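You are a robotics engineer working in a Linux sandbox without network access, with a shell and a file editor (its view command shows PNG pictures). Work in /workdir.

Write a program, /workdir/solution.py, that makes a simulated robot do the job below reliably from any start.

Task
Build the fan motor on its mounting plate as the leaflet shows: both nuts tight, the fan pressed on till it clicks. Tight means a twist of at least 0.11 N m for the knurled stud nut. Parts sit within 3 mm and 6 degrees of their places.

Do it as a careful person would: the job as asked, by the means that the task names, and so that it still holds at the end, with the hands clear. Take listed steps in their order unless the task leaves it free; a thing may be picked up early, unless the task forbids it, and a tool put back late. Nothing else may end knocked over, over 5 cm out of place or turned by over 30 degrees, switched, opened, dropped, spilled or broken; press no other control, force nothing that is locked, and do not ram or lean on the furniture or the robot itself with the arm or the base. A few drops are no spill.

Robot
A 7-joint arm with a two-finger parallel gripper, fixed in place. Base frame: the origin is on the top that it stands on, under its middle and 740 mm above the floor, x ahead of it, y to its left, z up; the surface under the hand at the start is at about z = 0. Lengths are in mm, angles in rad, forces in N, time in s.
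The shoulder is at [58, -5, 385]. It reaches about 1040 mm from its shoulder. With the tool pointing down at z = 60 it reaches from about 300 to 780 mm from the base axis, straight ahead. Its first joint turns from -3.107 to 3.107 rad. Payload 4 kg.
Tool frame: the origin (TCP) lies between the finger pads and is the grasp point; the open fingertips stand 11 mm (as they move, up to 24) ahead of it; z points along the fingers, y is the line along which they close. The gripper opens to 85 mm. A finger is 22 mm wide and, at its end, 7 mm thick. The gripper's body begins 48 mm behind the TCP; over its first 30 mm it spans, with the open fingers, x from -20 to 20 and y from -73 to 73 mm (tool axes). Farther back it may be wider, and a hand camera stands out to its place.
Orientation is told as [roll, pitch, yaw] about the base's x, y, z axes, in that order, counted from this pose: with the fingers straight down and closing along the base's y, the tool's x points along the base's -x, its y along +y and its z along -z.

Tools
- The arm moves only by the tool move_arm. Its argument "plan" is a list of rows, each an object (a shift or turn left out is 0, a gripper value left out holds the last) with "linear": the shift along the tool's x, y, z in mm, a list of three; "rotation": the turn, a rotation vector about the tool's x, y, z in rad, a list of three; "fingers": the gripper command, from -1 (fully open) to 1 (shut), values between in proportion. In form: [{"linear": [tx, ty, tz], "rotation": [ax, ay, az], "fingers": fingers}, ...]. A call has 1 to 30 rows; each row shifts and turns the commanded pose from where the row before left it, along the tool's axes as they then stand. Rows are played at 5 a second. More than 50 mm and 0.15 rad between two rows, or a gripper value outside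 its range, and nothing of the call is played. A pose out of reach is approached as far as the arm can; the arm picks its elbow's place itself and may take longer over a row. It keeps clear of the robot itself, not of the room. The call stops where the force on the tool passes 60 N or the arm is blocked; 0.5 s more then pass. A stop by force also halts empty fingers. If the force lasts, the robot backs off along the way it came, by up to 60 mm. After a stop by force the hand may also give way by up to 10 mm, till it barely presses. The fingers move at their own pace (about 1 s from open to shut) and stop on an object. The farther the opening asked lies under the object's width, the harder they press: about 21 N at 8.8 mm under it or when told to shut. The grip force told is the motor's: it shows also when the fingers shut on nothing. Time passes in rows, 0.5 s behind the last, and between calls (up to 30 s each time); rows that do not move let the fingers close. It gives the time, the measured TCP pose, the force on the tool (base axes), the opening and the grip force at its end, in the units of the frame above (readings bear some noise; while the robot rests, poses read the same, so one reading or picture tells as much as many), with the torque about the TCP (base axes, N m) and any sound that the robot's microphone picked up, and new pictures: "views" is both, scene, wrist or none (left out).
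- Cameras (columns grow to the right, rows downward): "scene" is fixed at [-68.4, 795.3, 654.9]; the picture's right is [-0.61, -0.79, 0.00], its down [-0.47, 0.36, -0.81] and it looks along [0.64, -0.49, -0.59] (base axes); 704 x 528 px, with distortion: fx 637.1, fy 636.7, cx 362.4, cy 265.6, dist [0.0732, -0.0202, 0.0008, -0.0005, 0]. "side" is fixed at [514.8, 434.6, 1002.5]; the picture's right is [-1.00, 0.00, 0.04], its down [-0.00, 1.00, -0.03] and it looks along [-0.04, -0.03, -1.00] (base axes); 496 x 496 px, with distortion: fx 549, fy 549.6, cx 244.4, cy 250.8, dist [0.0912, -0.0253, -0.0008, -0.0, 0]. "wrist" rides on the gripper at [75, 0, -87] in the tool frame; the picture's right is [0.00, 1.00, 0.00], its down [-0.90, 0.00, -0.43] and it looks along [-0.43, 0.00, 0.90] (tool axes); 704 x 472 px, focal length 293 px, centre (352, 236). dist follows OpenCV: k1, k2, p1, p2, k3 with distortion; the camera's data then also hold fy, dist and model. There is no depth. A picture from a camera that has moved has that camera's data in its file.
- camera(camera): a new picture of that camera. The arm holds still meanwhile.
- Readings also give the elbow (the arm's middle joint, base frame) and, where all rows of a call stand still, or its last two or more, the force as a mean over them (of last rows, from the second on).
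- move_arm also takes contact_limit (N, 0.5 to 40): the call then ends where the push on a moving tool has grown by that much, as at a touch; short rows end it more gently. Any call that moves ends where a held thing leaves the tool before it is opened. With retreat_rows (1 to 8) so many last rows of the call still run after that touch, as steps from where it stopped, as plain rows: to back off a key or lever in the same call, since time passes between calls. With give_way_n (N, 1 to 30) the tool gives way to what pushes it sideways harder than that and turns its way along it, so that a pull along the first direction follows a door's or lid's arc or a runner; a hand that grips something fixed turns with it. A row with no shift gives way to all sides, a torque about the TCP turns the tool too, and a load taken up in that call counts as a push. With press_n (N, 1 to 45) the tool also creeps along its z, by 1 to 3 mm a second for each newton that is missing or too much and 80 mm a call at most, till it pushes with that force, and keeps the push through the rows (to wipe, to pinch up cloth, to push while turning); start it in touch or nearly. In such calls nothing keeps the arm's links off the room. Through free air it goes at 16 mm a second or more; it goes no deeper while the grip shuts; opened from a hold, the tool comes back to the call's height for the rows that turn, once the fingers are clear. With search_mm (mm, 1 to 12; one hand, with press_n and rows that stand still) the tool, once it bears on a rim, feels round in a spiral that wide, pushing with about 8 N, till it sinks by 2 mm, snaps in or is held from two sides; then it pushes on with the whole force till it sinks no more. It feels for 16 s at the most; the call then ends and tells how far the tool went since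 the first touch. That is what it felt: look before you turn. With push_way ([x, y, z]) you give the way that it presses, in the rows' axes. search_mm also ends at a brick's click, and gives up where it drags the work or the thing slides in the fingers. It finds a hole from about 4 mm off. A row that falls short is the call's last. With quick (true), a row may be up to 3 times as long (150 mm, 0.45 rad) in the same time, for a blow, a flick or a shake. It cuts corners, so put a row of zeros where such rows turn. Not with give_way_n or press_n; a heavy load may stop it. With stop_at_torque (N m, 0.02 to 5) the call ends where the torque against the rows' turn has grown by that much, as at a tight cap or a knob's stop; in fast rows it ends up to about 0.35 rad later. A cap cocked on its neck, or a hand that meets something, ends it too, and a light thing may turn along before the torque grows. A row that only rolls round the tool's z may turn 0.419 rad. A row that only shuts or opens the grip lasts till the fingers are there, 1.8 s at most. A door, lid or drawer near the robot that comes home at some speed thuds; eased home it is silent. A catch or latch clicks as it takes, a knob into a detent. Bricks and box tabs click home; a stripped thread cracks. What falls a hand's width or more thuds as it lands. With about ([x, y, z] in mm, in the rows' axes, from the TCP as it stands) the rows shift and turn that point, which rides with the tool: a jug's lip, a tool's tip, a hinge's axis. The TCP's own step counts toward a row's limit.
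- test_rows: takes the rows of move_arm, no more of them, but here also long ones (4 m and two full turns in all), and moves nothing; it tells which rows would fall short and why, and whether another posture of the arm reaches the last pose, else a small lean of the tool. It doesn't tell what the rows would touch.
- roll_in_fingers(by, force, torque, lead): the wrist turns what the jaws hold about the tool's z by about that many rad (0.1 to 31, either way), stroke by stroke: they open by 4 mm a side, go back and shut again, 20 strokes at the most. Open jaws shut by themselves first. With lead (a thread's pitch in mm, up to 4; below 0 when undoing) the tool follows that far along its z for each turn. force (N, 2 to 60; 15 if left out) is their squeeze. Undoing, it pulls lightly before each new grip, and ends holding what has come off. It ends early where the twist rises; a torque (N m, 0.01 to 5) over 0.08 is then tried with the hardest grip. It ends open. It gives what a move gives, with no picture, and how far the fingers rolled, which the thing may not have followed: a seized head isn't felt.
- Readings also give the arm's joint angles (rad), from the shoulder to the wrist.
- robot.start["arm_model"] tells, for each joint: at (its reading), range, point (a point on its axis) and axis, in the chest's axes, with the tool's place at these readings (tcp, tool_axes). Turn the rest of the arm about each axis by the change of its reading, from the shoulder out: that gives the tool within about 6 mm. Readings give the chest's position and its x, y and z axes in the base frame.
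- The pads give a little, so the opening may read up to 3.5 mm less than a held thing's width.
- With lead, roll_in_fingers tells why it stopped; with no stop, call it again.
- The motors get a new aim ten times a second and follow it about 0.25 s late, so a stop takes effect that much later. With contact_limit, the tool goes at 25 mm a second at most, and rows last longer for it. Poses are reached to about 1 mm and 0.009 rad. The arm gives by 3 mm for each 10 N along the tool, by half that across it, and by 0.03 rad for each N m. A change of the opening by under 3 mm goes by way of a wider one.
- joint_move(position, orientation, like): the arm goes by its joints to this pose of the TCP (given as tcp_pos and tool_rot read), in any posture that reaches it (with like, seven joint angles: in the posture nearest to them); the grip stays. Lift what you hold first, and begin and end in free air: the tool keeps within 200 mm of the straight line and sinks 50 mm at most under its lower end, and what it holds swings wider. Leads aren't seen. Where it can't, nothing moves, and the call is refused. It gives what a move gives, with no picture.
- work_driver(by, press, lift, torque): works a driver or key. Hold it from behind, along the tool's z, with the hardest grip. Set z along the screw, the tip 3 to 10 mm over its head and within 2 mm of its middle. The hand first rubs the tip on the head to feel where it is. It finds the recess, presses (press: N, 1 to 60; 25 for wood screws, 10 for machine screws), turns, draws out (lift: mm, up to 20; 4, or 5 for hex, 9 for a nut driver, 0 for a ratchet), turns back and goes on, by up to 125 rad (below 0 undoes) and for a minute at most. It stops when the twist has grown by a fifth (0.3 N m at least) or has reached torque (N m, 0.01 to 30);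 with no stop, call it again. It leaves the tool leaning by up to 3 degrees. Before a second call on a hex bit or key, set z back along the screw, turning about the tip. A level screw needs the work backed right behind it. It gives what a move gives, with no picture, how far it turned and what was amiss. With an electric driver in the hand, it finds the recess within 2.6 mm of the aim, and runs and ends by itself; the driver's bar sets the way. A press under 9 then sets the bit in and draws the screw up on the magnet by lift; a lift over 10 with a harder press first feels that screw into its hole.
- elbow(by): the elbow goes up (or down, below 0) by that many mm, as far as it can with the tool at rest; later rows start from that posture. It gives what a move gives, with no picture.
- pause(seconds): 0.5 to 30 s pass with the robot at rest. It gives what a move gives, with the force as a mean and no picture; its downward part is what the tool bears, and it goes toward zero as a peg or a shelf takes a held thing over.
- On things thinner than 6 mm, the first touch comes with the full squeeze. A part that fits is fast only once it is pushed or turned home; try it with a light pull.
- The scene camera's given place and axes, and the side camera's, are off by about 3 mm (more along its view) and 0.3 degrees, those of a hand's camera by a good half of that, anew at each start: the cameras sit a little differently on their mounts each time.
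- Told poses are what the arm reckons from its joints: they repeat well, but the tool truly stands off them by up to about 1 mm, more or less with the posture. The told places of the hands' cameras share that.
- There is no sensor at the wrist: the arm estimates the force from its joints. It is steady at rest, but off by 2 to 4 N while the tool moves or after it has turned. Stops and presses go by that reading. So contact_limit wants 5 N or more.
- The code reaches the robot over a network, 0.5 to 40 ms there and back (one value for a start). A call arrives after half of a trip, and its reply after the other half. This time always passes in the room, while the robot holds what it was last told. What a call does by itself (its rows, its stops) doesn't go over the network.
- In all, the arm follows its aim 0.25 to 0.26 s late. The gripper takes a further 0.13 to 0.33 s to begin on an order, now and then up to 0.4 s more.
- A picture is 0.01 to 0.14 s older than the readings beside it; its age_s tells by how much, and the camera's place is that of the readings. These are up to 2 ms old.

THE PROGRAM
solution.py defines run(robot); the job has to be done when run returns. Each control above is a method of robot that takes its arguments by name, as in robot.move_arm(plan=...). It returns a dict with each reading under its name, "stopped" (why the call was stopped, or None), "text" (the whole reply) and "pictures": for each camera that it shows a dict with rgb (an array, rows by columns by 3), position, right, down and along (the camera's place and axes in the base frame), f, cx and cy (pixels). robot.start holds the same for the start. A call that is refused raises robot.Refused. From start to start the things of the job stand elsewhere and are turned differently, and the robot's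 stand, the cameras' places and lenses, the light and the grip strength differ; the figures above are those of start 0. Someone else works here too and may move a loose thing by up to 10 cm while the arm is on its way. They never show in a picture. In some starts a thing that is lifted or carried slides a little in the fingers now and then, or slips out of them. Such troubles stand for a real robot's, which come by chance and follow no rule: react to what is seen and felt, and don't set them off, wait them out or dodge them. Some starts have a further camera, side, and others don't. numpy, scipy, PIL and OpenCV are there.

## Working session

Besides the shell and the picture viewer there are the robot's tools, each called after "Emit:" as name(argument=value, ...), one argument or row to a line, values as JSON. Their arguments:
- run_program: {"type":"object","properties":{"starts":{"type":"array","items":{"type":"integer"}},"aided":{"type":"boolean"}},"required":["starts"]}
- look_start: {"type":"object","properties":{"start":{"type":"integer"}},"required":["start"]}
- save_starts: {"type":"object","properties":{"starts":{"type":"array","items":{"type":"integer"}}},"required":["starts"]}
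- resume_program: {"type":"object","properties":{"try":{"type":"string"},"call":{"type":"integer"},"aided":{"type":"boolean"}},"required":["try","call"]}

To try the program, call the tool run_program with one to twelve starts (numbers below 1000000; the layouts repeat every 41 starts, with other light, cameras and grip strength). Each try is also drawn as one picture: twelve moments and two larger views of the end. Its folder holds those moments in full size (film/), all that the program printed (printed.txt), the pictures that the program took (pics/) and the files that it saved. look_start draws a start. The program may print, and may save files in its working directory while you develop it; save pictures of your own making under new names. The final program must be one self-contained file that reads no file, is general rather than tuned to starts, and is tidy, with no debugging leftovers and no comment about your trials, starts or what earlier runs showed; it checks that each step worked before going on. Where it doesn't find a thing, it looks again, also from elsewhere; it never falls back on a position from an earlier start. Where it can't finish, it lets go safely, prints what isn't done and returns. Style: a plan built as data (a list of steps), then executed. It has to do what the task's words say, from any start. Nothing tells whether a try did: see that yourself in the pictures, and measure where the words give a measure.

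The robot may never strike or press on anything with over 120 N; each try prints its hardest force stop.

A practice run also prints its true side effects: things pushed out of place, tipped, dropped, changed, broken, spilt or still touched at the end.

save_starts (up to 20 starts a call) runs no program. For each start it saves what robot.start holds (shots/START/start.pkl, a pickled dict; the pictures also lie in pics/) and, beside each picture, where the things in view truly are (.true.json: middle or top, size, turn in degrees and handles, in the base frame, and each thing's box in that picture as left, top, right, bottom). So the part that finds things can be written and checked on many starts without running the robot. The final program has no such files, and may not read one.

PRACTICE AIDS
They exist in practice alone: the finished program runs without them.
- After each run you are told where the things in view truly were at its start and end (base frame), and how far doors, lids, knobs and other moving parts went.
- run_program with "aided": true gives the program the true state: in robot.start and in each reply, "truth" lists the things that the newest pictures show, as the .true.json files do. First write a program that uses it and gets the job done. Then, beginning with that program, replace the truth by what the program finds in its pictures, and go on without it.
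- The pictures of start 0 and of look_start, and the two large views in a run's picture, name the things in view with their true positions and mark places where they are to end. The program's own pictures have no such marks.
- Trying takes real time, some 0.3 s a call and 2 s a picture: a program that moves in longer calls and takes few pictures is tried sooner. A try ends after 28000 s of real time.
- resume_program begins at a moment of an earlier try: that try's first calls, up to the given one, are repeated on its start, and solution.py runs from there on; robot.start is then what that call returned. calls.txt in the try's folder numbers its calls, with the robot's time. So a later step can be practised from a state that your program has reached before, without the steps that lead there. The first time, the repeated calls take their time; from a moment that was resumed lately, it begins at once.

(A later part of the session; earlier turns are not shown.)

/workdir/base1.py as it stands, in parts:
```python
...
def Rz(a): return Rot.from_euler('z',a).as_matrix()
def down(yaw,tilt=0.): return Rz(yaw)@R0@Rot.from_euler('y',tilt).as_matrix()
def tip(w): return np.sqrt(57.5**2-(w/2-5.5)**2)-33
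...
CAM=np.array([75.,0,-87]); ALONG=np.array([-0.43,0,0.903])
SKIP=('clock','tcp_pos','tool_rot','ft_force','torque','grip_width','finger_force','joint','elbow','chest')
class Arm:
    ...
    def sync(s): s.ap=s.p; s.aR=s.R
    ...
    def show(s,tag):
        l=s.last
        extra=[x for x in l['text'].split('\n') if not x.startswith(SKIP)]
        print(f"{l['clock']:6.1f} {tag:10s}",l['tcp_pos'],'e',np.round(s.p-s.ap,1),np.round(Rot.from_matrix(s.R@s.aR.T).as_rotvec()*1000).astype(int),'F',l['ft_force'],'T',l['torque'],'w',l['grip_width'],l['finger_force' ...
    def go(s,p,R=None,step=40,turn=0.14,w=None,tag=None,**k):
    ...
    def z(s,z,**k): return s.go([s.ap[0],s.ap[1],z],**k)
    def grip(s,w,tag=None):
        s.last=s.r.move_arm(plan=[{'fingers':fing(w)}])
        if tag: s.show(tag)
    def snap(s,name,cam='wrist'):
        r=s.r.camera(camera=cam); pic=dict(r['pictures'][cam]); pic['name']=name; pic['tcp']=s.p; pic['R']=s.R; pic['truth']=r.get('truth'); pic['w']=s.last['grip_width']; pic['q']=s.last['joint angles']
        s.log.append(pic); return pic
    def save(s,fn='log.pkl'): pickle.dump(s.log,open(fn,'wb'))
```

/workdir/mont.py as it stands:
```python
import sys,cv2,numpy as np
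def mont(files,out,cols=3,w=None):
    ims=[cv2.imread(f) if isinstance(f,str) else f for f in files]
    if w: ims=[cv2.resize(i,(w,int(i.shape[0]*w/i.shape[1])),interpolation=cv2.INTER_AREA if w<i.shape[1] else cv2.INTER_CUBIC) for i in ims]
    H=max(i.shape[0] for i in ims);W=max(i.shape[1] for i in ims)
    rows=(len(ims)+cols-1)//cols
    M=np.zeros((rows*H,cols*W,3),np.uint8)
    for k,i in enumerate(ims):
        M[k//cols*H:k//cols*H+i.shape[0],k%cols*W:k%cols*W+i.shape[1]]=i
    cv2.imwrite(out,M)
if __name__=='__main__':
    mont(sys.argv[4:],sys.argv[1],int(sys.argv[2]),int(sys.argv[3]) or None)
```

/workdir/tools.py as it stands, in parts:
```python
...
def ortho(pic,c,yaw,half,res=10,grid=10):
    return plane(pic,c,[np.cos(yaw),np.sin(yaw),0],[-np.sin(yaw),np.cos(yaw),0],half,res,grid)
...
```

Emit:
resume_program(
  try="008_start0",
  call=241,
  aided=true,
)

```text
start 0: the program ran to its end; ended at 604 s after 93 calls; force stops 0; side effects: none; picture: runs/011_start0/film.png
truly, at the start (base frame, mm): bearing bracket middle [712.0, 361.0, 19.0], turned 162.0 degrees; bearing bracket middle [613.0, 393.0, 19.0], turned 162.0 degrees; stud spacer middle [305.0, 256.0, 15.0], turned 164.0 degrees; stud spacer middle [265.0, 267.0, 15.0], turned 164.0 degrees; stud spacer middle [318.0, 301.0, 15.0], turned 164.0 degrees; stud spacer middle [278.0, 312.0, 15.0], turned 164.0 degrees; laminated motor frame middle [683.0, 276.0, 17.0], turned 162.0 degrees; field coil middle [587.0, 306.0, 24.0], turned 168.0 degrees; rotor middle [203.0, 398.0, 63.0], turned 164.0 degrees; knurled stud nut middle [325.0, 361.0, 14.0], turned 164.0 degrees; knurled stud nut middle [275.0, 376.0, 14.0], turned 164.0 degrees; fan middle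 [186.0, 312.0, 21.0], turned 164.0 degrees; motor leaflet middle [444.0, 63.0, 133.0], turned -178.0 degrees; motor mounting plate middle [440.0, 320.0, 52.0], turned 180.0 degrees; core board middle [646.0, 324.0, 8.0], turned 162.0 degrees
truly, at the end (base frame, mm): bearing bracket middle [440.0, 304.0, 84.0], turned -179.0 degrees; bearing bracket middle [440.0, 303.0, 30.0], turned 180.0 degrees; stud spacer middle [411.0, 304.0, 41.0], turned 168.0 degrees; stud spacer middle [411.0, 304.0, 73.0], turned 163.0 degrees; stud spacer middle [469.0, 304.0, 73.0], turned 166.0 degrees; laminated motor frame middle [441.0, 320.0, 57.0], turned -180.0 degrees; field coil middle [441.0, 346.0, 57.0], turned 180.0 degrees; rotor middle [441.0, 304.0, 73.0], turned 161.0 degrees; knurled stud nut middle [411.0, 304.0, 94.0], turned -156.0 degrees; knurled stud nut middle [275.0, 376.0, 14.0], turned 164.0 degrees; fan middle [438.0, 304.0, 127.0], turned 165.0 degrees; motor mounting plate middle [440.0, 320.0, 52.0], turned 180.0 degrees; motor leaflet middle [444.0, 63.0, 133.0], turned -178.0 degrees; rotor board middle [244.0, 331.0, 12.0], turned 164.0 degrees; core board middle [646.0, 324.0, 8.0], turned 162.0 degrees
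[0.02, -0.01, '|', 0.06, 0.05, 0.02, -0.02, '|', -0.06, -0.02, '|', -0.04, -0.04] [1.515, 1.517, 1.51, 1.482, 1.45] [0.8, -0.1, -0.3]
[-0.06, -0.13, '|', -0.11, -0.07, 0.03, -0.02, '|', -0.06, -0.09, '|', -0.1, -0.12] [1.564, 1.559, 1.55, 1.531, 1.492] [-0.3, -1.3, -1.3]
[-0.03, -0.08, '|', 0.0, -0.02, -0.01, -0.02, '|', -0.04, -0.07, '|', -0.12, -0.13] [1.642, 1.637, 1.632, 1.613, 1.573] [0.8, -0.5, -0.8]
[-0.18, -0.05, '|', -0.07, -0.01, 0.05, -0.02, '|', -0.07, -0.08, '|', -0.14, -0.15] [1.726, 1.719, 1.712, 1.695, 1.653] [0.5, 0.4, 0.4]
 565.5 at         [187.5, 311.4, 47.5] e [-0.5  0.4  0.1] [-2  0 -2] F [0.3, 0.3, -1.5] T [-0.07, -0.04, 0.07] w 30.0 0.2 
 566.7 shut       [187.5, 311.4, 47.5] e [-0.5  0.4  0.1] [ 0  0 -2] F [0.2, 0.6, -1.4] T [-0.12, -0.03, 0.06] w 18.1 21.1 ['mean force: [0.32, 0.4, -1.42]']
 574.7 hover      [440.1, 304.4, 169.6] e [0.1 0.4 1.2] [ 0  0 -2] F [1.7, -0.5, -1.5] T [-0.05, 0.23, 0.17] w 18.1 20.8 
[([438.0, 305.0, 143.0], 164.0, 0)]
124 125.4 [1.0, -0.4, -1.5] []
122 123.2 [0.4, -1.4, -1.4] []
120 121.8 [0.5, -0.7, -1.6] []
118 119.4 [0.6, -0.3, -1.9] []
116 116.7 [0.8, -0.5, -1.0] []
114 115.7 [0.6, -0.5, -1.4] []
112 114.3 [0.6, -2.8, 2.2] ['heard: snap']
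110 114.2 [0.3, -1.9, 5.5] []
[([439.0, 305.0, 127.0], 164.0, 1)]
[([438.0, 304.0, 127.0], 165.0, 0)]
114 115.2 [0.3, 0.4, -1.1] 0.0 []
112 113.6 [0.7, 0.6, 0.3] 0.0 []
110 113.6 [0.2, 0.3, 3.6] 0.0 []
108 113.5 [-0.1, -0.1, 9.0] 0.0 []
106 113.5 [-0.1, -0.4, 10.9] 0.0 []
104 113.5 [-0.5, -1.0, 14.5] 0.0 []
102 113.5 [-1.4, -1.8, 18.3] 0.0 []
100 113.5 [-1.2, -1.2, 22.5] 0.0 []
98 113.5 [-1.6, -2.1, 26.4] 0.0 []
96 113.5 [-2.1, -2.9, 30.0] 0.0 []
94 113.5 [-2.6, -3.8, 34.2] 0.0 []
92 113.4 [-3.1, -4.2, 37.4] 0.0 []
90 113.4 [-2.8, -4.3, 40.9] 0.0 []
88 113.4 [-3.4, -5.7, 44.7] 0.0 []
86 113.3 [-4.1, -6.4, 48.6] 0.0 []
[([438.0, 304.0, 127.0], 165.0, 0)]
```

```bash
cd /workdir; head -4 runs/011_start0/printed.txt | cut -c1-200
```

```text
[0.02, -0.01, '|', 0.06, 0.05, 0.02, -0.02, '|', -0.06, -0.02, '|', -0.04, -0.04] [1.515, 1.517, 1.51, 1.482, 1.45] [0.8, -0.1, -0.3]
[-0.06, -0.13, '|', -0.11, -0.07, 0.03, -0.02, '|', -0.06, -0.09, '|', -0.1, -0.12] [1.564, 1.559, 1.55, 1.531, 1.492] [-0.3, -1.3, -1.3]
[-0.03, -0.08, '|', 0.0, -0.02, -0.01, -0.02, '|', -0.04, -0.07, '|', -0.12, -0.13] [1.642, 1.637, 1.632, 1.613, 1.573] [0.8, -0.5, -0.8]
[-0.18, -0.05, '|', -0.07, -0.01, 0.05, -0.02, '|', -0.07, -0.08, '|', -0.14, -0.15] [1.726, 1.719, 1.712, 1.695, 1.653] [0.5, 0.4, 0.4]
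```

```bash
cd /workdir
cat base1.py > solution.py; cat >> solution.py <<'E'
def run(robot):
    a=Arm(robot)
    job(a,robot)
def job(a,robot):
    a.show=lambda t:None
    def yaw(): return [t['yaw'] for t in a.snap('x')['truth'] if 'nut' in t['name'] and t['centre'][2]>50]
    p=[411,304,116]
    a.go(p,down(0.7),turn=0.4); a.grip(0); y=0.7
    for thr in (0.08,0.10,0.12,0.14,0.16,0.18,0.21,0.25):
        out=[]
        for k in range(4):
            robot.pause(seconds=1.5)
            l=robot.move_arm(plan=[{'rotation':[0,0,0.02]}]*3,stop_at_torque=thr); a.last=l
            out.append(bool(l['stopped']))
        print(thr,out,l['tool_rot'][2],l['ft_force'])
    print(yaw())
    a.grip(21); a.sync()
    for i in range(6):
        y0=yaw()[0]; a.go(p,down(-0.6),turn=0.4); a.grip(0); a.go(p,down(0.6),turn=0.3); a.grip(21); y1=yaw()[0]; print('undo',y0,y1)
        if (y1-y0)%360>60 and (y1-y0)%360<100: break
    for f in (5,5,5,10,10,15,15,25,25,25):
        a.go(p,down(0.5),turn=0.4); a.grip(16-8.8*f/21); ff=a.last['finger_force']; a.go(p,down(-0.5),turn=0.2); t=a.last['torque'][2]; a.grip(21); print(f,ff,yaw(),round(t-a.last['torque'][2],2))
E
```

```text
(no output)
```

Emit:
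resume_program(
  try="008_start0",
  call=241,
  aided=true,
)

```text
start 0: the program ran to its end; ended at 704 s after 142 calls; force stops 0; side effects: none; picture: runs/012_start0/film.png
truly, at the start (base frame, mm): bearing bracket middle [712.0, 361.0, 19.0], turned 162.0 degrees; bearing bracket middle [613.0, 393.0, 19.0], turned 162.0 degrees; stud spacer middle [305.0, 256.0, 15.0], turned 164.0 degrees; stud spacer middle [265.0, 267.0, 15.0], turned 164.0 degrees; stud spacer middle [318.0, 301.0, 15.0], turned 164.0 degrees; stud spacer middle [278.0, 312.0, 15.0], turned 164.0 degrees; laminated motor frame middle [683.0, 276.0, 17.0], turned 162.0 degrees; field coil middle [587.0, 306.0, 24.0], turned 168.0 degrees; rotor middle [203.0, 398.0, 63.0], turned 164.0 degrees; knurled stud nut middle [325.0, 361.0, 14.0], turned 164.0 degrees; knurled stud nut middle [275.0, 376.0, 14.0], turned 164.0 degrees; fan middle [186.0, 312.0, 21.0], turned 164.0 degrees; motor leaflet middle [444.0, 63.0, 133.0], turned -178.0 degrees; motor mounting plate middle [440.0, 320.0, 52.0], turned 180.0 degrees; core board middle [646.0, 324.0, 8.0], turned 162.0 degrees
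truly, at the end (base frame, mm): bearing bracket middle [440.0, 303.0, 84.0], turned 180.0 degrees; bearing bracket middle [440.0, 303.0, 30.0], turned 180.0 degrees; stud spacer middle [411.0, 304.0, 41.0], turned 168.0 degrees; stud spacer middle [411.0, 304.0, 73.0], turned 162.0 degrees; stud spacer middle [469.0, 304.0, 73.0], turned 166.0 degrees; laminated motor frame middle [441.0, 320.0, 57.0], turned 180.0 degrees; field coil middle [441.0, 346.0, 57.0], turned 180.0 degrees; rotor middle [440.0, 303.0, 73.0], turned 160.0 degrees; knurled stud nut middle [411.0, 304.0, 94.0], turned -153.0 degrees; knurled stud nut middle [275.0, 376.0, 14.0], turned 164.0 degrees; fan middle [186.0, 312.0, 21.0], turned 164.0 degrees; motor mounting plate middle [440.0, 320.0, 52.0], turned 180.0 degrees; rotor board middle [244.0, 331.0, 12.0], turned 164.0 degrees; motor leaflet middle [444.0, 63.0, 133.0], turned -178.0 degrees; core board middle [646.0, 324.0, 8.0], turned 162.0 degrees
0.08 [False, True, True, True] 0.565 [-0.5, 0.4, 0.5]
0.1 [False, False, True, True] 0.377 [0.1, -0.2, -0.8]
0.12 [True, True, False, False] 0.192 [-0.1, -0.5, 0.7]
0.14 [True, False, True, True] 0.035 [-0.8, 0.2, -0.3]
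0.16 [True, False, False, False] -0.16 [-0.7, 0.6, -0.6]
0.18 [False, False, False, False] -0.403 [0.1, -0.3, 0.0]
0.21 [False, False, False, False] -0.644 [1.4, 3.7, -0.6]
0.25 [False, False, False, False] -0.885 [1.2, 1.5, -0.6]
[-160.0]
undo -160.0 -159.0
undo -159.0 -156.0
undo -156.0 -114.0
undo -114.0 -45.0
5 3.4 [-83.0] -0.04
5 4.7 [-107.0] -0.03
5 4.0 [-109.0] -0.06
10 8.3 [-127.0] 0.02
10 8.1 [-129.0] -0.05
15 13.6 [-138.0] 0.0
15 13.1 [-141.0] -0.03
25 20.7 [-152.0] 0.01
25 18.2 [-153.0] -0.09
25 18.0 [-153.0] 0.08
```

```bash
cd /workdir
python3 - <<'E'
from tools import *
ims=[]
for s,c in ((37,'side'),(11,'scene')):
    p=pickle.load(open(f'shots/{s}/start.pkl','rb'))['pictures'][c]
    K=np.array([[p['f'],0,p['cx']],[0,p['fy'],p['cy']],[0,0,1]])
    p['rgb']=cv2.undistort(p['rgb'],K,np.array(p['dist']))
    ims.append(ortho(p,[50,100,100],0,250,1.2,50))
mont(ims,'v/a.png',2)
E
```

```text
(no output)
```

View /workdir/v/a.png

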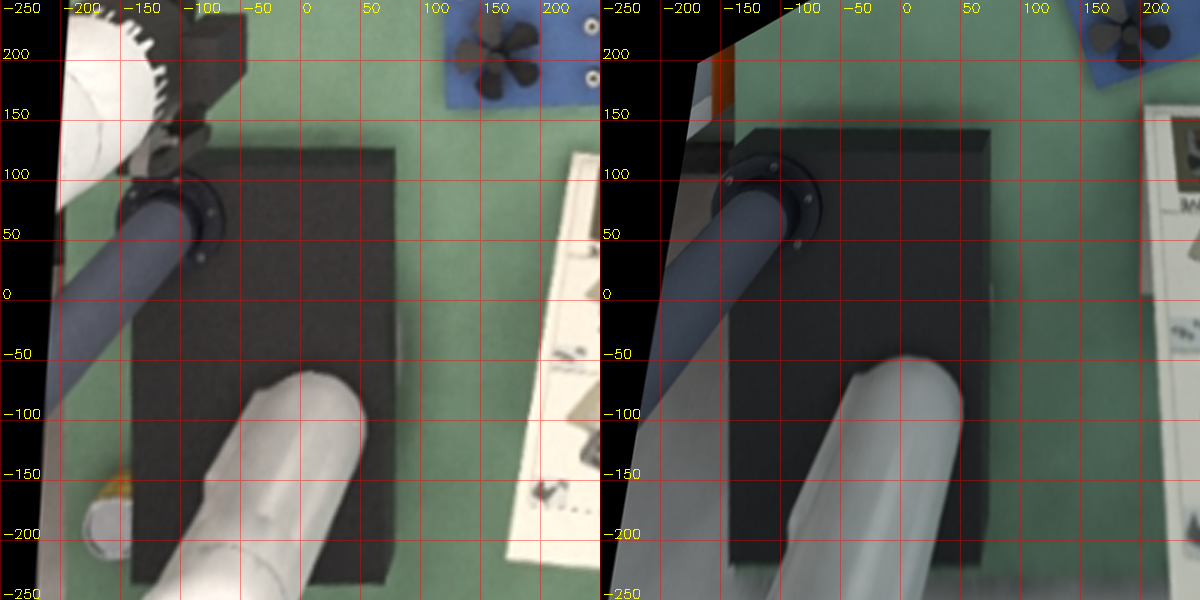

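```bash
cd /workdir
cat base1.py > solution.py; cat >> solution.py <<'E'
class Arm2(Arm):
    def go(s,p,R=None,free=True,**k):
        d=np.linalg.norm(np.array(p)-s.ap)
        l=Arm.go(s,p,R,**k)
        if free and not l['stopped']:
            if np.linalg.norm(s.p-s.ap)>4: s.show('SHORT'); s.sync()
            elif d>3:
                s.ap=s.ap+0.4*(s.p-s.ap); s.aR=Rot.from_rotvec(0.15*Rot.from_matrix(s.R@s.aR.T).as_rotvec()).as_matrix()@s.aR
        ex=[x for x in l['text'].split('\n') if not x.startswith(SKIP+('mean',))]
        if ex and not l['stopped']: print('   note',l['clock'],ex)
        return l
def run(robot):
    a=Arm2(robot)
    try: job(a,robot)
    finally: a.save()
Ry=lambda t:Rot.from_euler('y',t).as_matrix()
def job(a,robot):
    t0=time.time()
    a.z(350); a.go([440,300,350],down(0)); a.snap('survey0'); a.go([440,290,340],down(-np.pi/2)); T=a.snap('survey')['truth']
    def get(n,T): return [t for t in T if n in t['name'] and 'board' not in t['name'] and t['foot_top_z'][0]<18]
    M=np.array([*get('plate',T)[0]['centre'][:2],0])+[0,-16,0]; Z=np.array([0,0,1.])
    for y in (-np.pi,-np.pi/2,0):
        a.go(M+[0,16,150]-Rz(y)[:,0]*(-15),down(y)); a.snap(f'plate{y:.1f}')
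    a.go(M+[-35,0,135]); a.snap('plateb')
    a.go(M+[-190,10,220]); T=T+a.snap('boardr')['truth']
    a.go(M+[220,0,220]); a.snap('boardc')
    steps=[('bracket',24,15,13,0,(0,0),26,104),('spacer',13,8,12,0,(29,0),34,104),('spacer',13,8,12,0,(-29,0),34,104),
      ('frame',42,8,11,-16.8,(0,-1.1),48,104),('coil',26,8,26,0,(0,41.6),41,59),('rotor',6,10,72,0,(0,0),20,42),
      ('spacer',13,8,12,0,(29,0),66,104),('spacer',13,8,12,0,(-29,0),66,104),('bracket',24,15,14,0,(0,0),80,126),
      ('nut',16,8,11,0,(29,0),93,104),('nut',16,8,11,0,(-29,0),93,104),('fan',18,8,23,0,(0,0),114,126)]
    a.go([440,290,340],down(-np.pi/2)); T=a.snap('survey2')['truth']; used=[]
    for k,(n,w,foot,tz,gy,xy,seat,entry) in enumerate(steps):
        t=min([t for t in get(n,T) if t not in used],key=lambda t:np.hypot(t['centre'][0]-60,t['centre'][1])); used.append(t)
        top=t['foot_top_z'][1]
        def pose(t):
            yaw=np.radians(t['yaw']%360-180); c=np.array([*t['centre'][:2],t['foot_top_z'][0]])
            c=c+Rz(yaw)[:,1]*gy+Rz(yaw)[:,0]*(2 if n=='fan' else 0)
            if n not in('bracket','frame','coil'): yaw=0
            for lean in np.arange(0,.5,.01):
                G=Ry(-lean)@down(0); off=Z*(tz-foot+4+5*np.sin(lean))-G[:,2]*(tip(w)-4)
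                p=c+Rz(yaw)@off; R=Rz(yaw)@G
                if np.linalg.norm((p-309.5*R[:,2]-[60,0,385])[:2])<716: break
            return p,R,off,G
        def again(t,pic):
            c=get(n,pic['truth'])
            u=min(c,key=lambda u:np.linalg.norm(np.subtract(u['centre'],t['centre']))) if c else t
            if np.linalg.norm(np.subtract(u['centre'],t['centre']))>1.5: print('   MOVED',t,u)
            return u
        p,R,off,G=pose(t)
        a.go([p[0]-(25 if p[0]>660 else 0),p[1],170],R,w=85); a.go([p[0],p[1],max(top+40,130)]); t=again(t,a.snap(f'{k}{n}_hi')); p,R,off,G=pose(t)
        a.go([p[0],p[1],top+32],R,w=w+22); t=again(t,a.snap(f'{k}{n}_lo')); p,R,off,G=pose(t)
        a.go(p,R,step=5,contact_limit=10); a.grip(0); g=(a.last['grip_width'],a.last['finger_force']); a.snap(f'{k}{n}_shut')
        a.go(p+Z*20,step=5); a.go(p+Z*90); q=M+[*xy,0]+off; a.go([p[0]-(25 if p[0]>660 else 0),p[1],140+off[2]]); a.go(q+Z*140,G)
        a.go(q+Z*(max(entry,104)+8)); a.go(q+Z*(entry+4),step=5,contact_limit=8); pic=a.snap(f'{k}{n}_hover')
        f=lambda T:[(np.round(np.array(t['centre'])-M).astype(int).tolist(),int(t['yaw']),t['tilt']) for t in T if n in t['name'] and 'board' not in t['name'] and t['foot_top_z'][0]>seat-3 and abs(t['centre'][0]-M[0]-xy[0])<20]
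        h=f(pic['truth']); g2=a.last['grip_width']
        if g2<3:
            print(k,n,'LOST',g); a.z(200); a.go([440,290,340],down(-np.pi/2),w=85); print([t for t in a.snap('lost')['truth'] if n in t['name']]); return
        a.go(q+Z*(entry-4),step=1,free=False); e=a.p[2]-a.ap[2]
        if e>2.5:
            a.go(q+Z*(entry+.5),free=False)
            a.last=robot.move_arm(plan=[{}]*3,press_n=8,search_mm=3); a.show('search'); a.sync(); q[:2]=a.p[:2]
        if k==8: a.go(q+Z*106,step=3,contact_limit=10,free=False); a.go(q+Z*100,step=1,free=False)
        a.go(q+Z*(seat+3),step=4,contact_limit=10,free=False)
        a.go(q+Z*(seat-2),step=1,contact_limit=12,free=False); sz=a.p[2]-q[2]-seat
        a.z(a.p[2],free=False); a.grip(w+5); a.z(175,step=20); a.grip(85); pic=a.snap(f'{k}{n}_done')
        print(k,n,g,g2,'hov',h,'e',round(e,1),'seat',round(sz,1),'done',f(pic['truth']),a.last['clock'],int(time.time()-t0))
E
```

```text
(no output)
```

Emit:
run_program(
  starts=[1,3,8,11,12,29],
  aided=true,
)

```text
start 1: the program ran to its end; ended at 339 s after 297 calls; force stops 0; side effects: none; picture: runs/013_start1/film.png
truly, at the start (base frame, mm): bearing bracket middle [712.0, 375.0, 19.0], turned 173.0 degrees; bearing bracket middle [609.0, 387.0, 19.0], turned 173.0 degrees; stud spacer middle [311.0, 255.0, 15.0], turned 168.0 degrees; stud spacer middle [270.0, 264.0, 15.0], turned 168.0 degrees; stud spacer middle [321.0, 301.0, 15.0], turned 168.0 degrees; stud spacer middle [279.0, 310.0, 15.0], turned 168.0 degrees; laminated motor frame middle [699.0, 286.0, 17.0], turned 173.0 degrees; field coil middle [600.0, 297.0, 24.0], turned 179.0 degrees; rotor middle [198.0, 390.0, 63.0], turned 168.0 degrees; knurled stud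 nut middle [323.0, 362.0, 14.0], turned 168.0 degrees; knurled stud nut middle [272.0, 372.0, 14.0], turned 168.0 degrees; fan middle [188.0, 302.0, 21.0], turned 168.0 degrees; motor leaflet middle [469.0, 90.0, 133.0], turned 176.0 degrees; motor mounting plate middle [440.0, 320.0, 52.0], turned 180.0 degrees; rotor board middle [244.0, 325.0, 12.0], turned 168.0 degrees; core board middle [654.0, 326.0, 8.0], turned 173.0 degrees
truly, at the end (base frame, mm): bearing bracket middle [440.0, 304.0, 84.0], turned -180.0 degrees; bearing bracket middle [440.0, 304.0, 30.0], turned 180.0 degrees; stud spacer middle [411.0, 304.0, 41.0], turned 169.0 degrees; stud spacer middle [469.0, 303.0, 41.0], turned 169.0 degrees; stud spacer middle [411.0, 304.0, 73.0], turned 169.0 degrees; stud spacer middle [469.0, 304.0, 73.0], turned 169.0 degrees; laminated motor frame middle [440.0, 319.0, 57.0], turned 180.0 degrees; field coil middle [441.0, 346.0, 57.0], turned 180.0 degrees; rotor middle [440.0, 304.0, 73.0], turned 168.0 degrees; knurled stud nut middle [411.0, 304.0, 99.0], turned 169.0 degrees; knurled stud nut middle [469.0, 304.0, 99.0], turned 169.0 degrees; fan middle [438.0, 305.0, 127.0], turned 169.0 degrees; motor mounting plate middle [440.0, 320.0, 52.0], turned 180.0 degrees; motor leaflet middle [469.0, 90.0, 133.0], turned 176.0 degrees; rotor board middle [244.0, 325.0, 12.0], turned 168.0 degrees; core board middle [654.0, 325.0, 8.0], turned 173.0 degrees
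0 bracket (24.0, 36.8) 24.0 hov [([0, 0, 111], 180, 0)] e 0.2 seat 1.2 done [([0, 0, 30], 180, 0)] 53.2 48
1 spacer (12.8, 36.3) 12.8 hov [([29, 0, 116], 169, 0)] e 0.5 seat -1.0 done [([29, 0, 41], 169, 0)] 79.8 73
2 spacer (12.8, 36.5) 12.8 hov [([-30, 0, 115], 169, 0)] e 0.1 seat 0.0 done [([-29, 0, 41], 169, 0)] 105.2 97
3 frame (42.0, 36.4) 42.0 hov [([0, 16, 116], -180, 0)] e -0.3 seat 0.5 done [([0, 16, 57], -180, 0)] 134.5 129
4 coil (26.0, 37.0) 26.0 hov [([1, 41, 78], 180, 0)] e -0.1 seat 0.7 done [([1, 42, 57], 180, 0)] 160.1 157
5 rotor (5.9, 35.7) 5.9 hov [([0, 0, 99], 169, 0)] e -0.2 seat -0.0 done [([0, 0, 73], 169, 0)] 189.3 185
6 spacer (12.8, 36.4) 12.8 hov [([29, 0, 115], 169, 1)] e -0.3 seat -0.2 done [([30, 0, 73], 169, 0)] 214.4 214
7 spacer (12.8, 37.2) 12.8 hov [([-29, 0, 115], 169, 0)] e -0.4 seat -0.6 done [([-29, 0, 73], 169, 0)] 238.5 238
8 bracket (24.0, 37.1) 24.0 hov [([0, 0, 134], -180, 0)] e -0.4 seat -0.2 done [([1, 0, 84], -180, 0)] 266.5 271
9 nut (15.6, 37.4) 15.6 hov [([28, 0, 114], 169, 0)] e 0.5 seat -0.6 done [([29, 0, 99], 169, 0)] 291.5 297
10 nut (15.6, 37.1) 15.6 hov [([-29, 0, 114], 169, 0)] e -0.6 seat -0.6 done [([-29, 0, 99], 169, 0)] 315.0 324
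   note 334.3 ['heard: snap']
11 fan (17.6, 36.8) 17.6 hov [([-2, 0, 143], 169, 0)] e 0.3 seat -0.2 done [([-2, 1, 127], 169, 0)] 339.3 354

start 3: the program ran to its end; ended at 339 s after 297 calls; force stops 0; side effects: none; picture: runs/013_start3/film.png
truly, at the start (base frame, mm): bearing bracket middle [729.0, 355.0, 19.0], turned -169.0 degrees; bearing bracket middle [627.0, 335.0, 19.0], turned -169.0 degrees; stud spacer middle [355.0, 197.0, 15.0], turned 176.0 degrees; stud spacer middle [313.0, 199.0, 15.0], turned 176.0 degrees; stud spacer middle [358.0, 243.0, 15.0], turned 176.0 degrees; stud spacer middle [317.0, 246.0, 15.0], turned 176.0 degrees; laminated motor frame middle [744.0, 266.0, 17.0], turned -169.0 degrees; field coil middle [646.0, 246.0, 24.0], turned -163.0 degrees; rotor middle [225.0, 314.0, 63.0], turned 176.0 degrees; knurled stud nut middle [352.0, 304.0, 14.0], turned 176.0 degrees; knurled stud nut middle [301.0, 307.0, 14.0], turned 176.0 degrees; fan middle [227.0, 226.0, 21.0], turned 176.0 degrees; motor leaflet middle [464.0, 38.0, 133.0], turned -179.0 degrees; motor mounting plate middle [490.0, 270.0, 52.0], turned 180.0 degrees
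truly, at the end (base frame, mm): bearing bracket middle [490.0, 254.0, 84.0], turned -180.0 degrees; bearing bracket middle [490.0, 254.0, 30.0], turned -180.0 degrees; stud spacer middle [461.0, 253.0, 41.0], turned 175.0 degrees; stud spacer middle [519.0, 254.0, 41.0], turned 175.0 degrees; stud spacer middle [461.0, 254.0, 73.0], turned 176.0 degrees; stud spacer middle [519.0, 254.0, 73.0], turned 176.0 degrees; laminated motor frame middle [490.0, 269.0, 57.0], turned 180.0 degrees; field coil middle [490.0, 295.0, 57.0], turned 180.0 degrees; rotor middle [490.0, 254.0, 73.0], turned 176.0 degrees; knurled stud nut middle [461.0, 254.0, 99.0], turned 176.0 degrees; knurled stud nut middle [519.0, 254.0, 99.0], turned 176.0 degrees; fan middle [488.0, 254.0, 127.0], turned 177.0 degrees; motor mounting plate middle [490.0, 270.0, 52.0], turned 180.0 degrees; motor leaflet middle [464.0, 38.0, 133.0], turned -179.0 degrees; core board middle [689.0, 290.0, 8.0], turned -169.0 degrees; rotor board middle [279.0, 257.0, 12.0], turned 176.0 degrees
0 bracket (24.1, 37.9) 24.1 hov [([1, 0, 112], -180, 0)] e -0.5 seat -0.4 done [([0, 0, 30], -180, 0)] 53.8 49
1 spacer (12.9, 37.9) 12.9 hov [([30, 0, 116], 176, 0)] e 0.9 seat -0.6 done [([30, 0, 41], 175, 0)] 80.2 74
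2 spacer (12.9, 38.0) 12.9 hov [([-29, 0, 115], 176, 0)] e 0.1 seat -0.2 done [([-29, -1, 41], 175, 0)] 106.5 100
3 frame (42.0, 37.9) 42.0 hov [([1, 16, 117], 179, 0)] e 0.0 seat 0.1 done [([0, 16, 57], 180, 0)] 133.4 131
4 coil (26.0, 38.0) 26.0 hov [([0, 42, 79], 180, 0)] e -0.5 seat 0.7 done [([0, 41, 57], 180, 0)] 158.8 160
5 rotor (5.9, 36.8) 5.9 hov [([0, -1, 99], 176, 0)] e -0.3 seat -0.0 done [([0, 0, 73], 176, 0)] 189.5 190
6 spacer (12.9, 38.0) 12.9 hov [([29, 0, 115], 176, 0)] e 0.4 seat 0.0 done [([29, 0, 73], 176, 0)] 214.5 215
7 spacer (12.9, 37.7) 12.9 hov [([-30, 0, 115], 176, 0)] e -0.3 seat 0.1 done [([-29, 0, 73], 176, 0)] 239.4 244
8 bracket (24.1, 37.9) 24.1 hov [([1, 0, 134], -180, 0)] e -0.3 seat -0.7 done [([1, 0, 84], -180, 0)] 269.5 286
9 nut (16.0, 37.8) 16.0 hov [([28, 0, 114], 176, 1)] e 0.2 seat -0.3 done [([29, 0, 99], 176, 0)] 292.8 313
10 nut (16.0, 38.1) 16.0 hov [([-29, 0, 114], 176, 0)] e -0.0 seat -0.5 done [([-29, 0, 99], 176, 0)] 315.0 337
   note 333.9 ['heard: snap']
11 fan (17.9, 38.2) 17.9 hov [([-3, 0, 143], 177, 0)] e 0.2 seat -0.3 done [([-2, 0, 127], 177, 0)] 339.1 368

start 8: the program ran to its end; ended at 330 s after 297 calls; force stops 0; side effects: none; picture: runs/013_start8/film.png
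truly, at the start (base frame, mm): bearing bracket middle [689.0, 408.0, 19.0], turned -167.0 degrees; bearing bracket middle [588.0, 386.0, 19.0], turned -167.0 degrees; stud spacer middle [321.0, 318.0, 15.0], turned -161.0 degrees; stud spacer middle [281.0, 305.0, 15.0], turned -161.0 degrees; stud spacer middle [306.0, 363.0, 15.0], turned -161.0 degrees; stud spacer middle [266.0, 349.0, 15.0], turned -161.0 degrees; laminated motor frame middle [707.0, 320.0, 17.0], turned -167.0 degrees; field coil middle [610.0, 297.0, 24.0], turned -161.0 degrees; rotor middle [155.0, 377.0, 63.0], turned -161.0 degrees; knurled stud nut middle [277.0, 417.0, 14.0], turned -161.0 degrees; knurled stud nut middle [228.0, 400.0, 14.0], turned -161.0 degrees; fan middle [191.0, 297.0, 21.0], turned -161.0 degrees; motor leaflet middle [433.0, 83.0, 133.0], turned 177.0 degrees; motor mounting plate middle [440.0, 320.0, 52.0], turned 180.0 degrees
truly, at the end (base frame, mm): bearing bracket middle [440.0, 303.0, 84.0], turned -180.0 degrees; bearing bracket middle [440.0, 303.0, 30.0], turned -180.0 degrees; stud spacer middle [469.0, 304.0, 73.0], turned -161.0 degrees; stud spacer middle [469.0, 303.0, 41.0], turned -162.0 degrees; stud spacer middle [411.0, 303.0, 73.0], turned -161.0 degrees; stud spacer middle [411.0, 304.0, 41.0], turned -163.0 degrees; laminated motor frame middle [440.0, 319.0, 57.0], turned -180.0 degrees; field coil middle [440.0, 345.0, 57.0], turned -180.0 degrees; rotor middle [440.0, 303.0, 73.0], turned -164.0 degrees; knurled stud nut middle [411.0, 304.0, 99.0], turned -162.0 degrees; knurled stud nut middle [469.0, 304.0, 99.0], turned -162.0 degrees; fan middle [438.0, 303.0, 127.0], turned -161.0 degrees; motor mounting plate middle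 [440.0, 320.0, 52.0], turned -180.0 degrees; motor leaflet middle [433.0, 83.0, 133.0], turned 177.0 degrees; core board middle [651.0, 342.0, 8.0], turned -167.0 degrees; rotor board middle [228.0, 345.0, 12.0], turned -161.0 degrees
0 bracket (24.0, 35.7) 24.0 hov [([-1, 0, 112], -179, 0)] e -0.1 seat 0.2 done [([0, 0, 30], -180, 0)] 52.1 49
1 spacer (12.8, 35.6) 12.8 hov [([30, 0, 115], -161, 0)] e -0.7 seat -0.3 done [([29, 0, 41], -162, 0)] 79.2 74
2 spacer (12.8, 35.9) 12.8 hov [([-29, 0, 115], -161, 1)] e 0.2 seat 0.0 done [([-29, 0, 41], -163, 0)] 105.0 98
3 frame (42.0, 35.2) 42.0 hov [([-1, 16, 117], 180, 0)] e 0.1 seat 0.6 done [([1, 16, 57], 180, 0)] 131.2 127
4 coil (26.0, 35.8) 26.0 hov [([0, 41, 78], -180, 0)] e -0.2 seat 0.2 done [([0, 41, 57], -180, 0)] 155.6 158
5 rotor (6.0, 34.4) 6.0 hov [([0, -1, 99], -164, 0)] e 0.2 seat -0.5 done [([0, 0, 73], -164, 0)] 185.4 188
6 spacer (12.8, 35.3) 12.8 hov [([29, -1, 115], -161, 0)] e -0.2 seat -0.6 done [([30, 0, 73], -161, 0)] 210.7 214
7 spacer (12.8, 35.5) 12.8 hov [([-29, 0, 115], -161, 1)] e 0.1 seat -0.4 done [([-29, -1, 73], -161, 0)] 234.4 239
8 bracket (24.0, 35.6) 24.0 hov [([0, 0, 135], -180, 0)] e -0.2 seat -0.9 done [([0, 0, 84], -180, 0)] 261.6 276
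9 nut (15.9, 35.8) 15.9 hov [([28, -1, 112], -162, 1)] e 0.6 seat 0.4 done [([29, 0, 99], -162, 0)] 284.5 299
10 nut (15.9, 36.0) 15.9 hov [([-29, 0, 114], -162, 1)] e -0.1 seat -0.0 done [([-29, 0, 99], -162, 0)] 306.8 325
   note 325.3 ['heard: snap']
11 fan (18.0, 35.7) 18.0 hov [([-2, -1, 143], -161, 0)] e 0.2 seat -0.4 done [([-2, -1, 127], -161, 0)] 329.8 353

start 11: the program ran to its end; ended at 39 s after 39 calls; force stops 0; side effects: none; picture: runs/013_start11/film.png
truly, at the start (base frame, mm): bearing bracket middle [774.0, 368.0, 19.0], turned 162.0 degrees; bearing bracket middle [675.0, 400.0, 19.0], turned 162.0 degrees; stud spacer middle [374.0, 309.0, 15.0], turned -160.0 degrees; stud spacer middle [334.0, 295.0, 15.0], turned -160.0 degrees; stud spacer middle [358.0, 353.0, 15.0], turned -160.0 degrees; stud spacer middle [319.0, 339.0, 15.0], turned -160.0 degrees; laminated motor frame middle [745.0, 283.0, 17.0], turned 162.0 degrees; field coil middle [650.0, 312.0, 24.0], turned 168.0 degrees; rotor middle [207.0, 365.0, 63.0], turned -160.0 degrees; knurled stud nut middle [329.0, 406.0, 14.0], turned -160.0 degrees; knurled stud nut middle [280.0, 389.0, 14.0], turned -160.0 degrees; fan middle [244.0, 285.0, 21.0], turned -160.0 degrees; motor leaflet middle [470.0, 105.0, 133.0], turned 179.0 degrees
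truly, at the end (base frame, mm): bearing bracket middle [774.0, 368.0, 19.0], turned 162.0 degrees; bearing bracket middle [675.0, 400.0, 19.0], turned 162.0 degrees; stud spacer middle [374.0, 309.0, 15.0], turned -160.0 degrees; stud spacer middle [334.0, 295.0, 15.0], turned -160.0 degrees; stud spacer middle [358.0, 353.0, 15.0], turned -160.0 degrees; stud spacer middle [319.0, 339.0, 15.0], turned -160.0 degrees; laminated motor frame middle [745.0, 283.0, 17.0], turned 162.0 degrees; field coil middle [650.0, 312.0, 24.0], turned 168.0 degrees; rotor middle [207.0, 365.0, 63.0], turned -160.0 degrees; knurled stud nut middle [329.0, 406.0, 14.0], turned -160.0 degrees; knurled stud nut middle [280.0, 389.0, 14.0], turned -160.0 degrees; fan middle [244.0, 285.0, 21.0], turned -160.0 degrees; motor mounting plate middle [490.0, 320.0, 52.0], turned 180.0 degrees; motor leaflet middle [470.0, 105.0, 133.0], turned 179.0 degrees; rotor board middle [280.0, 334.0, 12.0], turned -160.0 degrees; core board middle [708.0, 331.0, 8.0], turned 162.0 degrees
s the arm can: row 1 (row 1: joint 7 at its end (1 is at the shoulder); short by 34.0 mm and 0.0 rad)']
   note 17.3 ['out of reach, approached as far as the arm can: row 1 (row 1: joint 7 at its end (1 is at the shoulder); short by 34.0 mm and 0.0 rad)']
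  18.6 SHORT      [616.6, 307.5, 218.3] e [-56.7 -93.1 163.3] [ 14  84 310] F [-0.8, -0.4, 0.2] T [0.08, -0.3, 0.21] w 46.3 0.1 ['out of reach, approached as far as the arm can: row 1 (row 1: joint 7 at its end (1 is at the shoulder); short by 38.0 mm and 0.07 rad)']
   note 18.6 ['out of reach, approached as far as the arm can: row 1 (row 1: joint 7 at its end (1 is at the shoulder); short by 38.0 mm and 0.07 rad)']
  22.4 SHORT      [605.0, 334.0, 185.3] e [-68.3 -66.6 147.8] [ -2  70 353] F [0.4, 0.3, 0.9] T [0.1, 0.0, -0.06] w 46.3 0.1 
  31.4 SHORT      [612.0, 402.0, 106.1] e [-61.3   1.4  48.6] [  5 -22 185] F [0.1, 0.2, 0.5] T [-0.02, 0.0, 0.01] w 0.0 25.0 
  32.2 SHORT      [613.6, 402.1, 107.4] e [-59.7   1.5 -20.1] [ 5 -8  9] F [-0.4, -0.1, 0.3] T [-0.11, -0.03, 0.18] w 0.0 25.1 ['out of reach, approached as far as the arm can: row 1 (row 1: joint 7 at its end (1 is at the shoulder); short by 30.0 mm and 0.0 rad)']
   note 32.2 ['out of reach, approached as far as the arm can: row 1 (row 1: joint 7 at its end (1 is at the shoulder); short by 30.0 mm and 0.0 rad)']
  32.9 SHORT      [615.6, 403.2, 111.9] e [-32.7   2.6 -50.6] [0 0 0] F [-0.1, 0.3, 0.1] T [-0.18, -0.02, 0.1] w 0.0 24.4 ['out of reach, approached as far as the arm can: row 1 (row 1: joint 7 at its end (1 is at the shoulder); short by 28.0 mm and 0.0 rad)']
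   note 32.9 ['out of reach, approached as far as the arm can: row 1 (row 1: joint 7 at its end (1 is at the shoulder); short by 28.0 mm and 0.0 rad)']
0 bracket LOST (0.0, 24.7)
  38.6 SHORT      [479.9, 301.5, 223.1] e [  39.9   11.5 -116.9] [ -55  -57 1309] F [-0.1, -0.8, 0.4] T [0.11, -0.03, -0.04] w 85.2 0.2 ['out of reach, approached as far as the arm can: row 3 (row 3: joint 7 at its end (1 is at the shoulder); short by 12.0 mm and 0.14 rad)']
   note 38.6 ['out of reach, approached as far as the arm can: row 3 (row 3: joint 7 at its end (1 is at the shoulder); short by 12.0 mm and 0.14 rad)']
[{'name': 'bearing bracket', 'centre': [774.0, 368.0, 19.0], 'size': [74.0, 24.0, 8.0], 'yaw': 162.0, 'tilt': 0, 'foot_top_z': [15.0, 23.0]}, {'name': 'bearing bracket', 'centre': [675.0, 400.0, 19.0], 'size': [74.0, 24.0, 8.0], 'yaw': 162.0, 'tilt': 0, 'foot_top_z': [15.0, 23.0]}]

start 12: the program ran to its end; ended at 343 s after 297 calls; force stops 0; side effects: none; picture: runs/013_start12/film.png
truly, at the start (base frame, mm): bearing bracket middle [724.0, 385.0, 19.0], turned -178.0 degrees; bearing bracket middle [620.0, 380.0, 19.0], turned -178.0 degrees; stud spacer middle [314.0, 281.0, 15.0], turned -170.0 degrees; stud spacer middle [272.0, 273.0, 15.0], turned -170.0 degrees; stud spacer middle [305.0, 327.0, 15.0], turned -170.0 degrees; stud spacer middle [264.0, 319.0, 15.0], turned -170.0 degrees; laminated motor frame middle [726.0, 295.0, 17.0], turned -178.0 degrees; field coil middle [626.0, 289.0, 24.0], turned -172.0 degrees; rotor middle [159.0, 364.0, 63.0], turned -170.0 degrees; knurled stud nut middle [285.0, 384.0, 14.0], turned -170.0 degrees; knurled stud nut middle [234.0, 375.0, 14.0], turned -170.0 degrees; fan middle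 [182.0, 278.0, 21.0], turned -170.0 degrees; rotor board middle [225.0, 321.0, 12.0], turned -170.0 degrees; motor mounting plate middle [440.0, 320.0, 52.0], turned 180.0 degrees; motor leaflet middle [435.0, 51.0, 133.0], turned 172.0 degrees
truly, at the end (base frame, mm): bearing bracket middle [440.0, 303.0, 84.0], turned -180.0 degrees; bearing bracket middle [440.0, 303.0, 30.0], turned 180.0 degrees; stud spacer middle [469.0, 303.0, 73.0], turned -170.0 degrees; stud spacer middle [469.0, 303.0, 41.0], turned -170.0 degrees; stud spacer middle [411.0, 303.0, 73.0], turned -170.0 degrees; stud spacer middle [412.0, 304.0, 41.0], turned -170.0 degrees; laminated motor frame middle [440.0, 319.0, 57.0], turned 180.0 degrees; field coil middle [441.0, 345.0, 57.0], turned 180.0 degrees; rotor middle [440.0, 303.0, 73.0], turned -170.0 degrees; knurled stud nut middle [411.0, 304.0, 99.0], turned -170.0 degrees; knurled stud nut middle [469.0, 304.0, 99.0], turned -170.0 degrees; fan middle [438.0, 303.0, 127.0], turned -170.0 degrees; motor mounting plate middle [440.0, 320.0, 52.0], turned 180.0 degrees; motor leaflet middle [435.0, 51.0, 133.0], turned 172.0 degrees; rotor board middle [225.0, 320.0, 12.0], turned -170.0 degrees; core board middle [674.0, 326.0, 8.0], turned -178.0 degrees
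0 bracket (24.0, 43.1) 24.0 hov [([0, -1, 109], 180, 0)] e 0.3 seat 2.5 done [([0, -1, 30], 180, 0)] 53.8 49
1 spacer (12.8, 42.8) 12.8 hov [([28, -1, 115], -170, 0)] e -0.5 seat -0.3 done [([29, 0, 41], -170, 0)] 80.8 75
2 spacer (12.8, 43.2) 12.8 hov [([-29, 0, 115], -170, 1)] e -0.8 seat 0.0 done [([-28, 0, 41], -170, 0)] 109.1 100
3 frame (42.0, 42.6) 42.0 hov [([0, 16, 116], -180, 0)] e 0.1 seat 0.8 done [([0, 16, 57], -180, 0)] 135.8 131
4 coil (26.0, 42.0) 26.0 hov [([1, 41, 79], 180, 0)] e -0.4 seat 1.2 done [([1, 41, 57], -180, 0)] 160.7 161
5 rotor (6.0, 41.5) 6.0 hov [([0, -1, 99], -170, 0)] e -0.1 seat -0.0 done [([0, 0, 73], -170, 0)] 189.9 189
6 spacer (12.8, 42.5) 12.8 hov [([28, -1, 115], -170, 0)] e -0.1 seat 0.3 done [([29, -1, 73], -170, 0)] 215.8 216
7 spacer (12.8, 42.5) 12.8 hov [([-27, -1, 115], -170, 0)] e -0.4 seat -0.2 done [([-29, -1, 73], -170, 0)] 241.3 246
8 bracket (24.0, 43.1) 24.0 hov [([0, -1, 133], -180, 0)] e -0.7 seat 0.4 done [([0, 0, 84], -180, 0)] 269.1 282
9 nut (15.5, 43.2) 15.5 hov [([29, -1, 113], -170, 0)] e 0.4 seat 0.1 done [([29, 0, 99], -170, 0)] 293.6 310
10 nut (15.5, 42.7) 15.5 hov [([-29, 0, 115], -170, 0)] e -0.2 seat -0.7 done [([-29, 0, 99], -170, 0)] 318.0 338
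   note 338.3 ['heard: snap']
11 fan (17.5, 42.6) 17.5 hov [([-3, -1, 143], -170, 0)] e -0.6 seat -0.1 done [([-2, -1, 127], -170, 0)] 342.9 369

start 29: the program ran to its end; ended at 44 s after 37 calls; force stops 0; side effects: none; picture: runs/013_start29/film.png
truly, at the start (base frame, mm): bearing bracket middle [732.0, 350.0, 19.0], turned 144.0 degrees; bearing bracket middle [647.0, 410.0, 19.0], turned 144.0 degrees; stud spacer middle [333.0, 262.0, 15.0], turned -173.0 degrees; stud spacer middle [292.0, 257.0, 15.0], turned -173.0 degrees; stud spacer middle [328.0, 308.0, 15.0], turned -173.0 degrees; stud spacer middle [286.0, 304.0, 15.0], turned -173.0 degrees; laminated motor frame middle [678.0, 278.0, 17.0], turned 144.0 degrees; field coil middle [596.0, 335.0, 24.0], turned 150.0 degrees; rotor middle [184.0, 354.0, 63.0], turned -173.0 degrees; knurled stud nut middle [311.0, 367.0, 14.0], turned -173.0 degrees; knurled stud nut middle [260.0, 361.0, 14.0], turned -173.0 degrees; fan middle [201.0, 268.0, 21.0], turned -173.0 degrees; motor leaflet middle [458.0, 67.0, 133.0], turned 173.0 degrees; motor mounting plate middle [440.0, 320.0, 52.0], turned 180.0 degrees
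truly, at the end (base frame, mm): bearing bracket middle [732.0, 350.0, 19.0], turned 144.0 degrees; bearing bracket middle [647.0, 410.0, 19.0], turned 136.0 degrees; stud spacer middle [333.0, 262.0, 15.0], turned -173.0 degrees; stud spacer middle [292.0, 257.0, 15.0], turned -173.0 degrees; stud spacer middle [328.0, 308.0, 15.0], turned -173.0 degrees; stud spacer middle [286.0, 304.0, 15.0], turned -173.0 degrees; laminated motor frame middle [678.0, 278.0, 17.0], turned 144.0 degrees; field coil middle [596.0, 335.0, 24.0], turned 150.0 degrees; rotor middle [184.0, 354.0, 63.0], turned -173.0 degrees; knurled stud nut middle [311.0, 367.0, 14.0], turned -173.0 degrees; knurled stud nut middle [260.0, 361.0, 14.0], turned -173.0 degrees; fan middle [201.0, 268.0, 21.0], turned -173.0 degrees; motor mounting plate middle [440.0, 320.0, 52.0], turned 180.0 degrees; motor leaflet middle [458.0, 67.0, 133.0], turned 173.0 degrees; rotor board middle [248.0, 307.0, 12.0], turned -173.0 degrees; core board middle [657.0, 334.0, 8.0], turned 144.0 degrees
  34.4 STOP       [647.1, 409.7, 57.5] e [ 0.3 -0.4  0.3] [ 1 -2  1] F [-1.4, 0.7, -1.5] T [-0.27, -0.11, -0.12] w 0.0 34.7 ['stopped in row 5: the held thing left the tool; the commanded pose is now the measured one']
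  35.1 STOP       [647.5, 410.7, 59.1] e [  0.7   0.6 -68.1] [ 3 -3 -1] F [-2.0, 0.6, 0.0] T [-0.26, -0.33, -0.29] w 0.0 34.9 ['stopped in row 1: the held thing left the tool; the commanded pose is now the measured one']
0 bracket LOST (24.1, 43.6)
[{'name': 'bearing bracket', 'centre': [732.0, 350.0, 19.0], 'size': [74.0, 24.0, 8.0], 'yaw': 144.0, 'tilt': 0, 'foot_top_z': [15.0, 23.0]}, {'name': 'bearing bracket', 'centre': [647.0, 410.0, 19.0], 'size': [74.0, 24.0, 8.0], 'yaw': 136.0, 'tilt': 0, 'foot_top_z': [15.0, 23.0]}]
```

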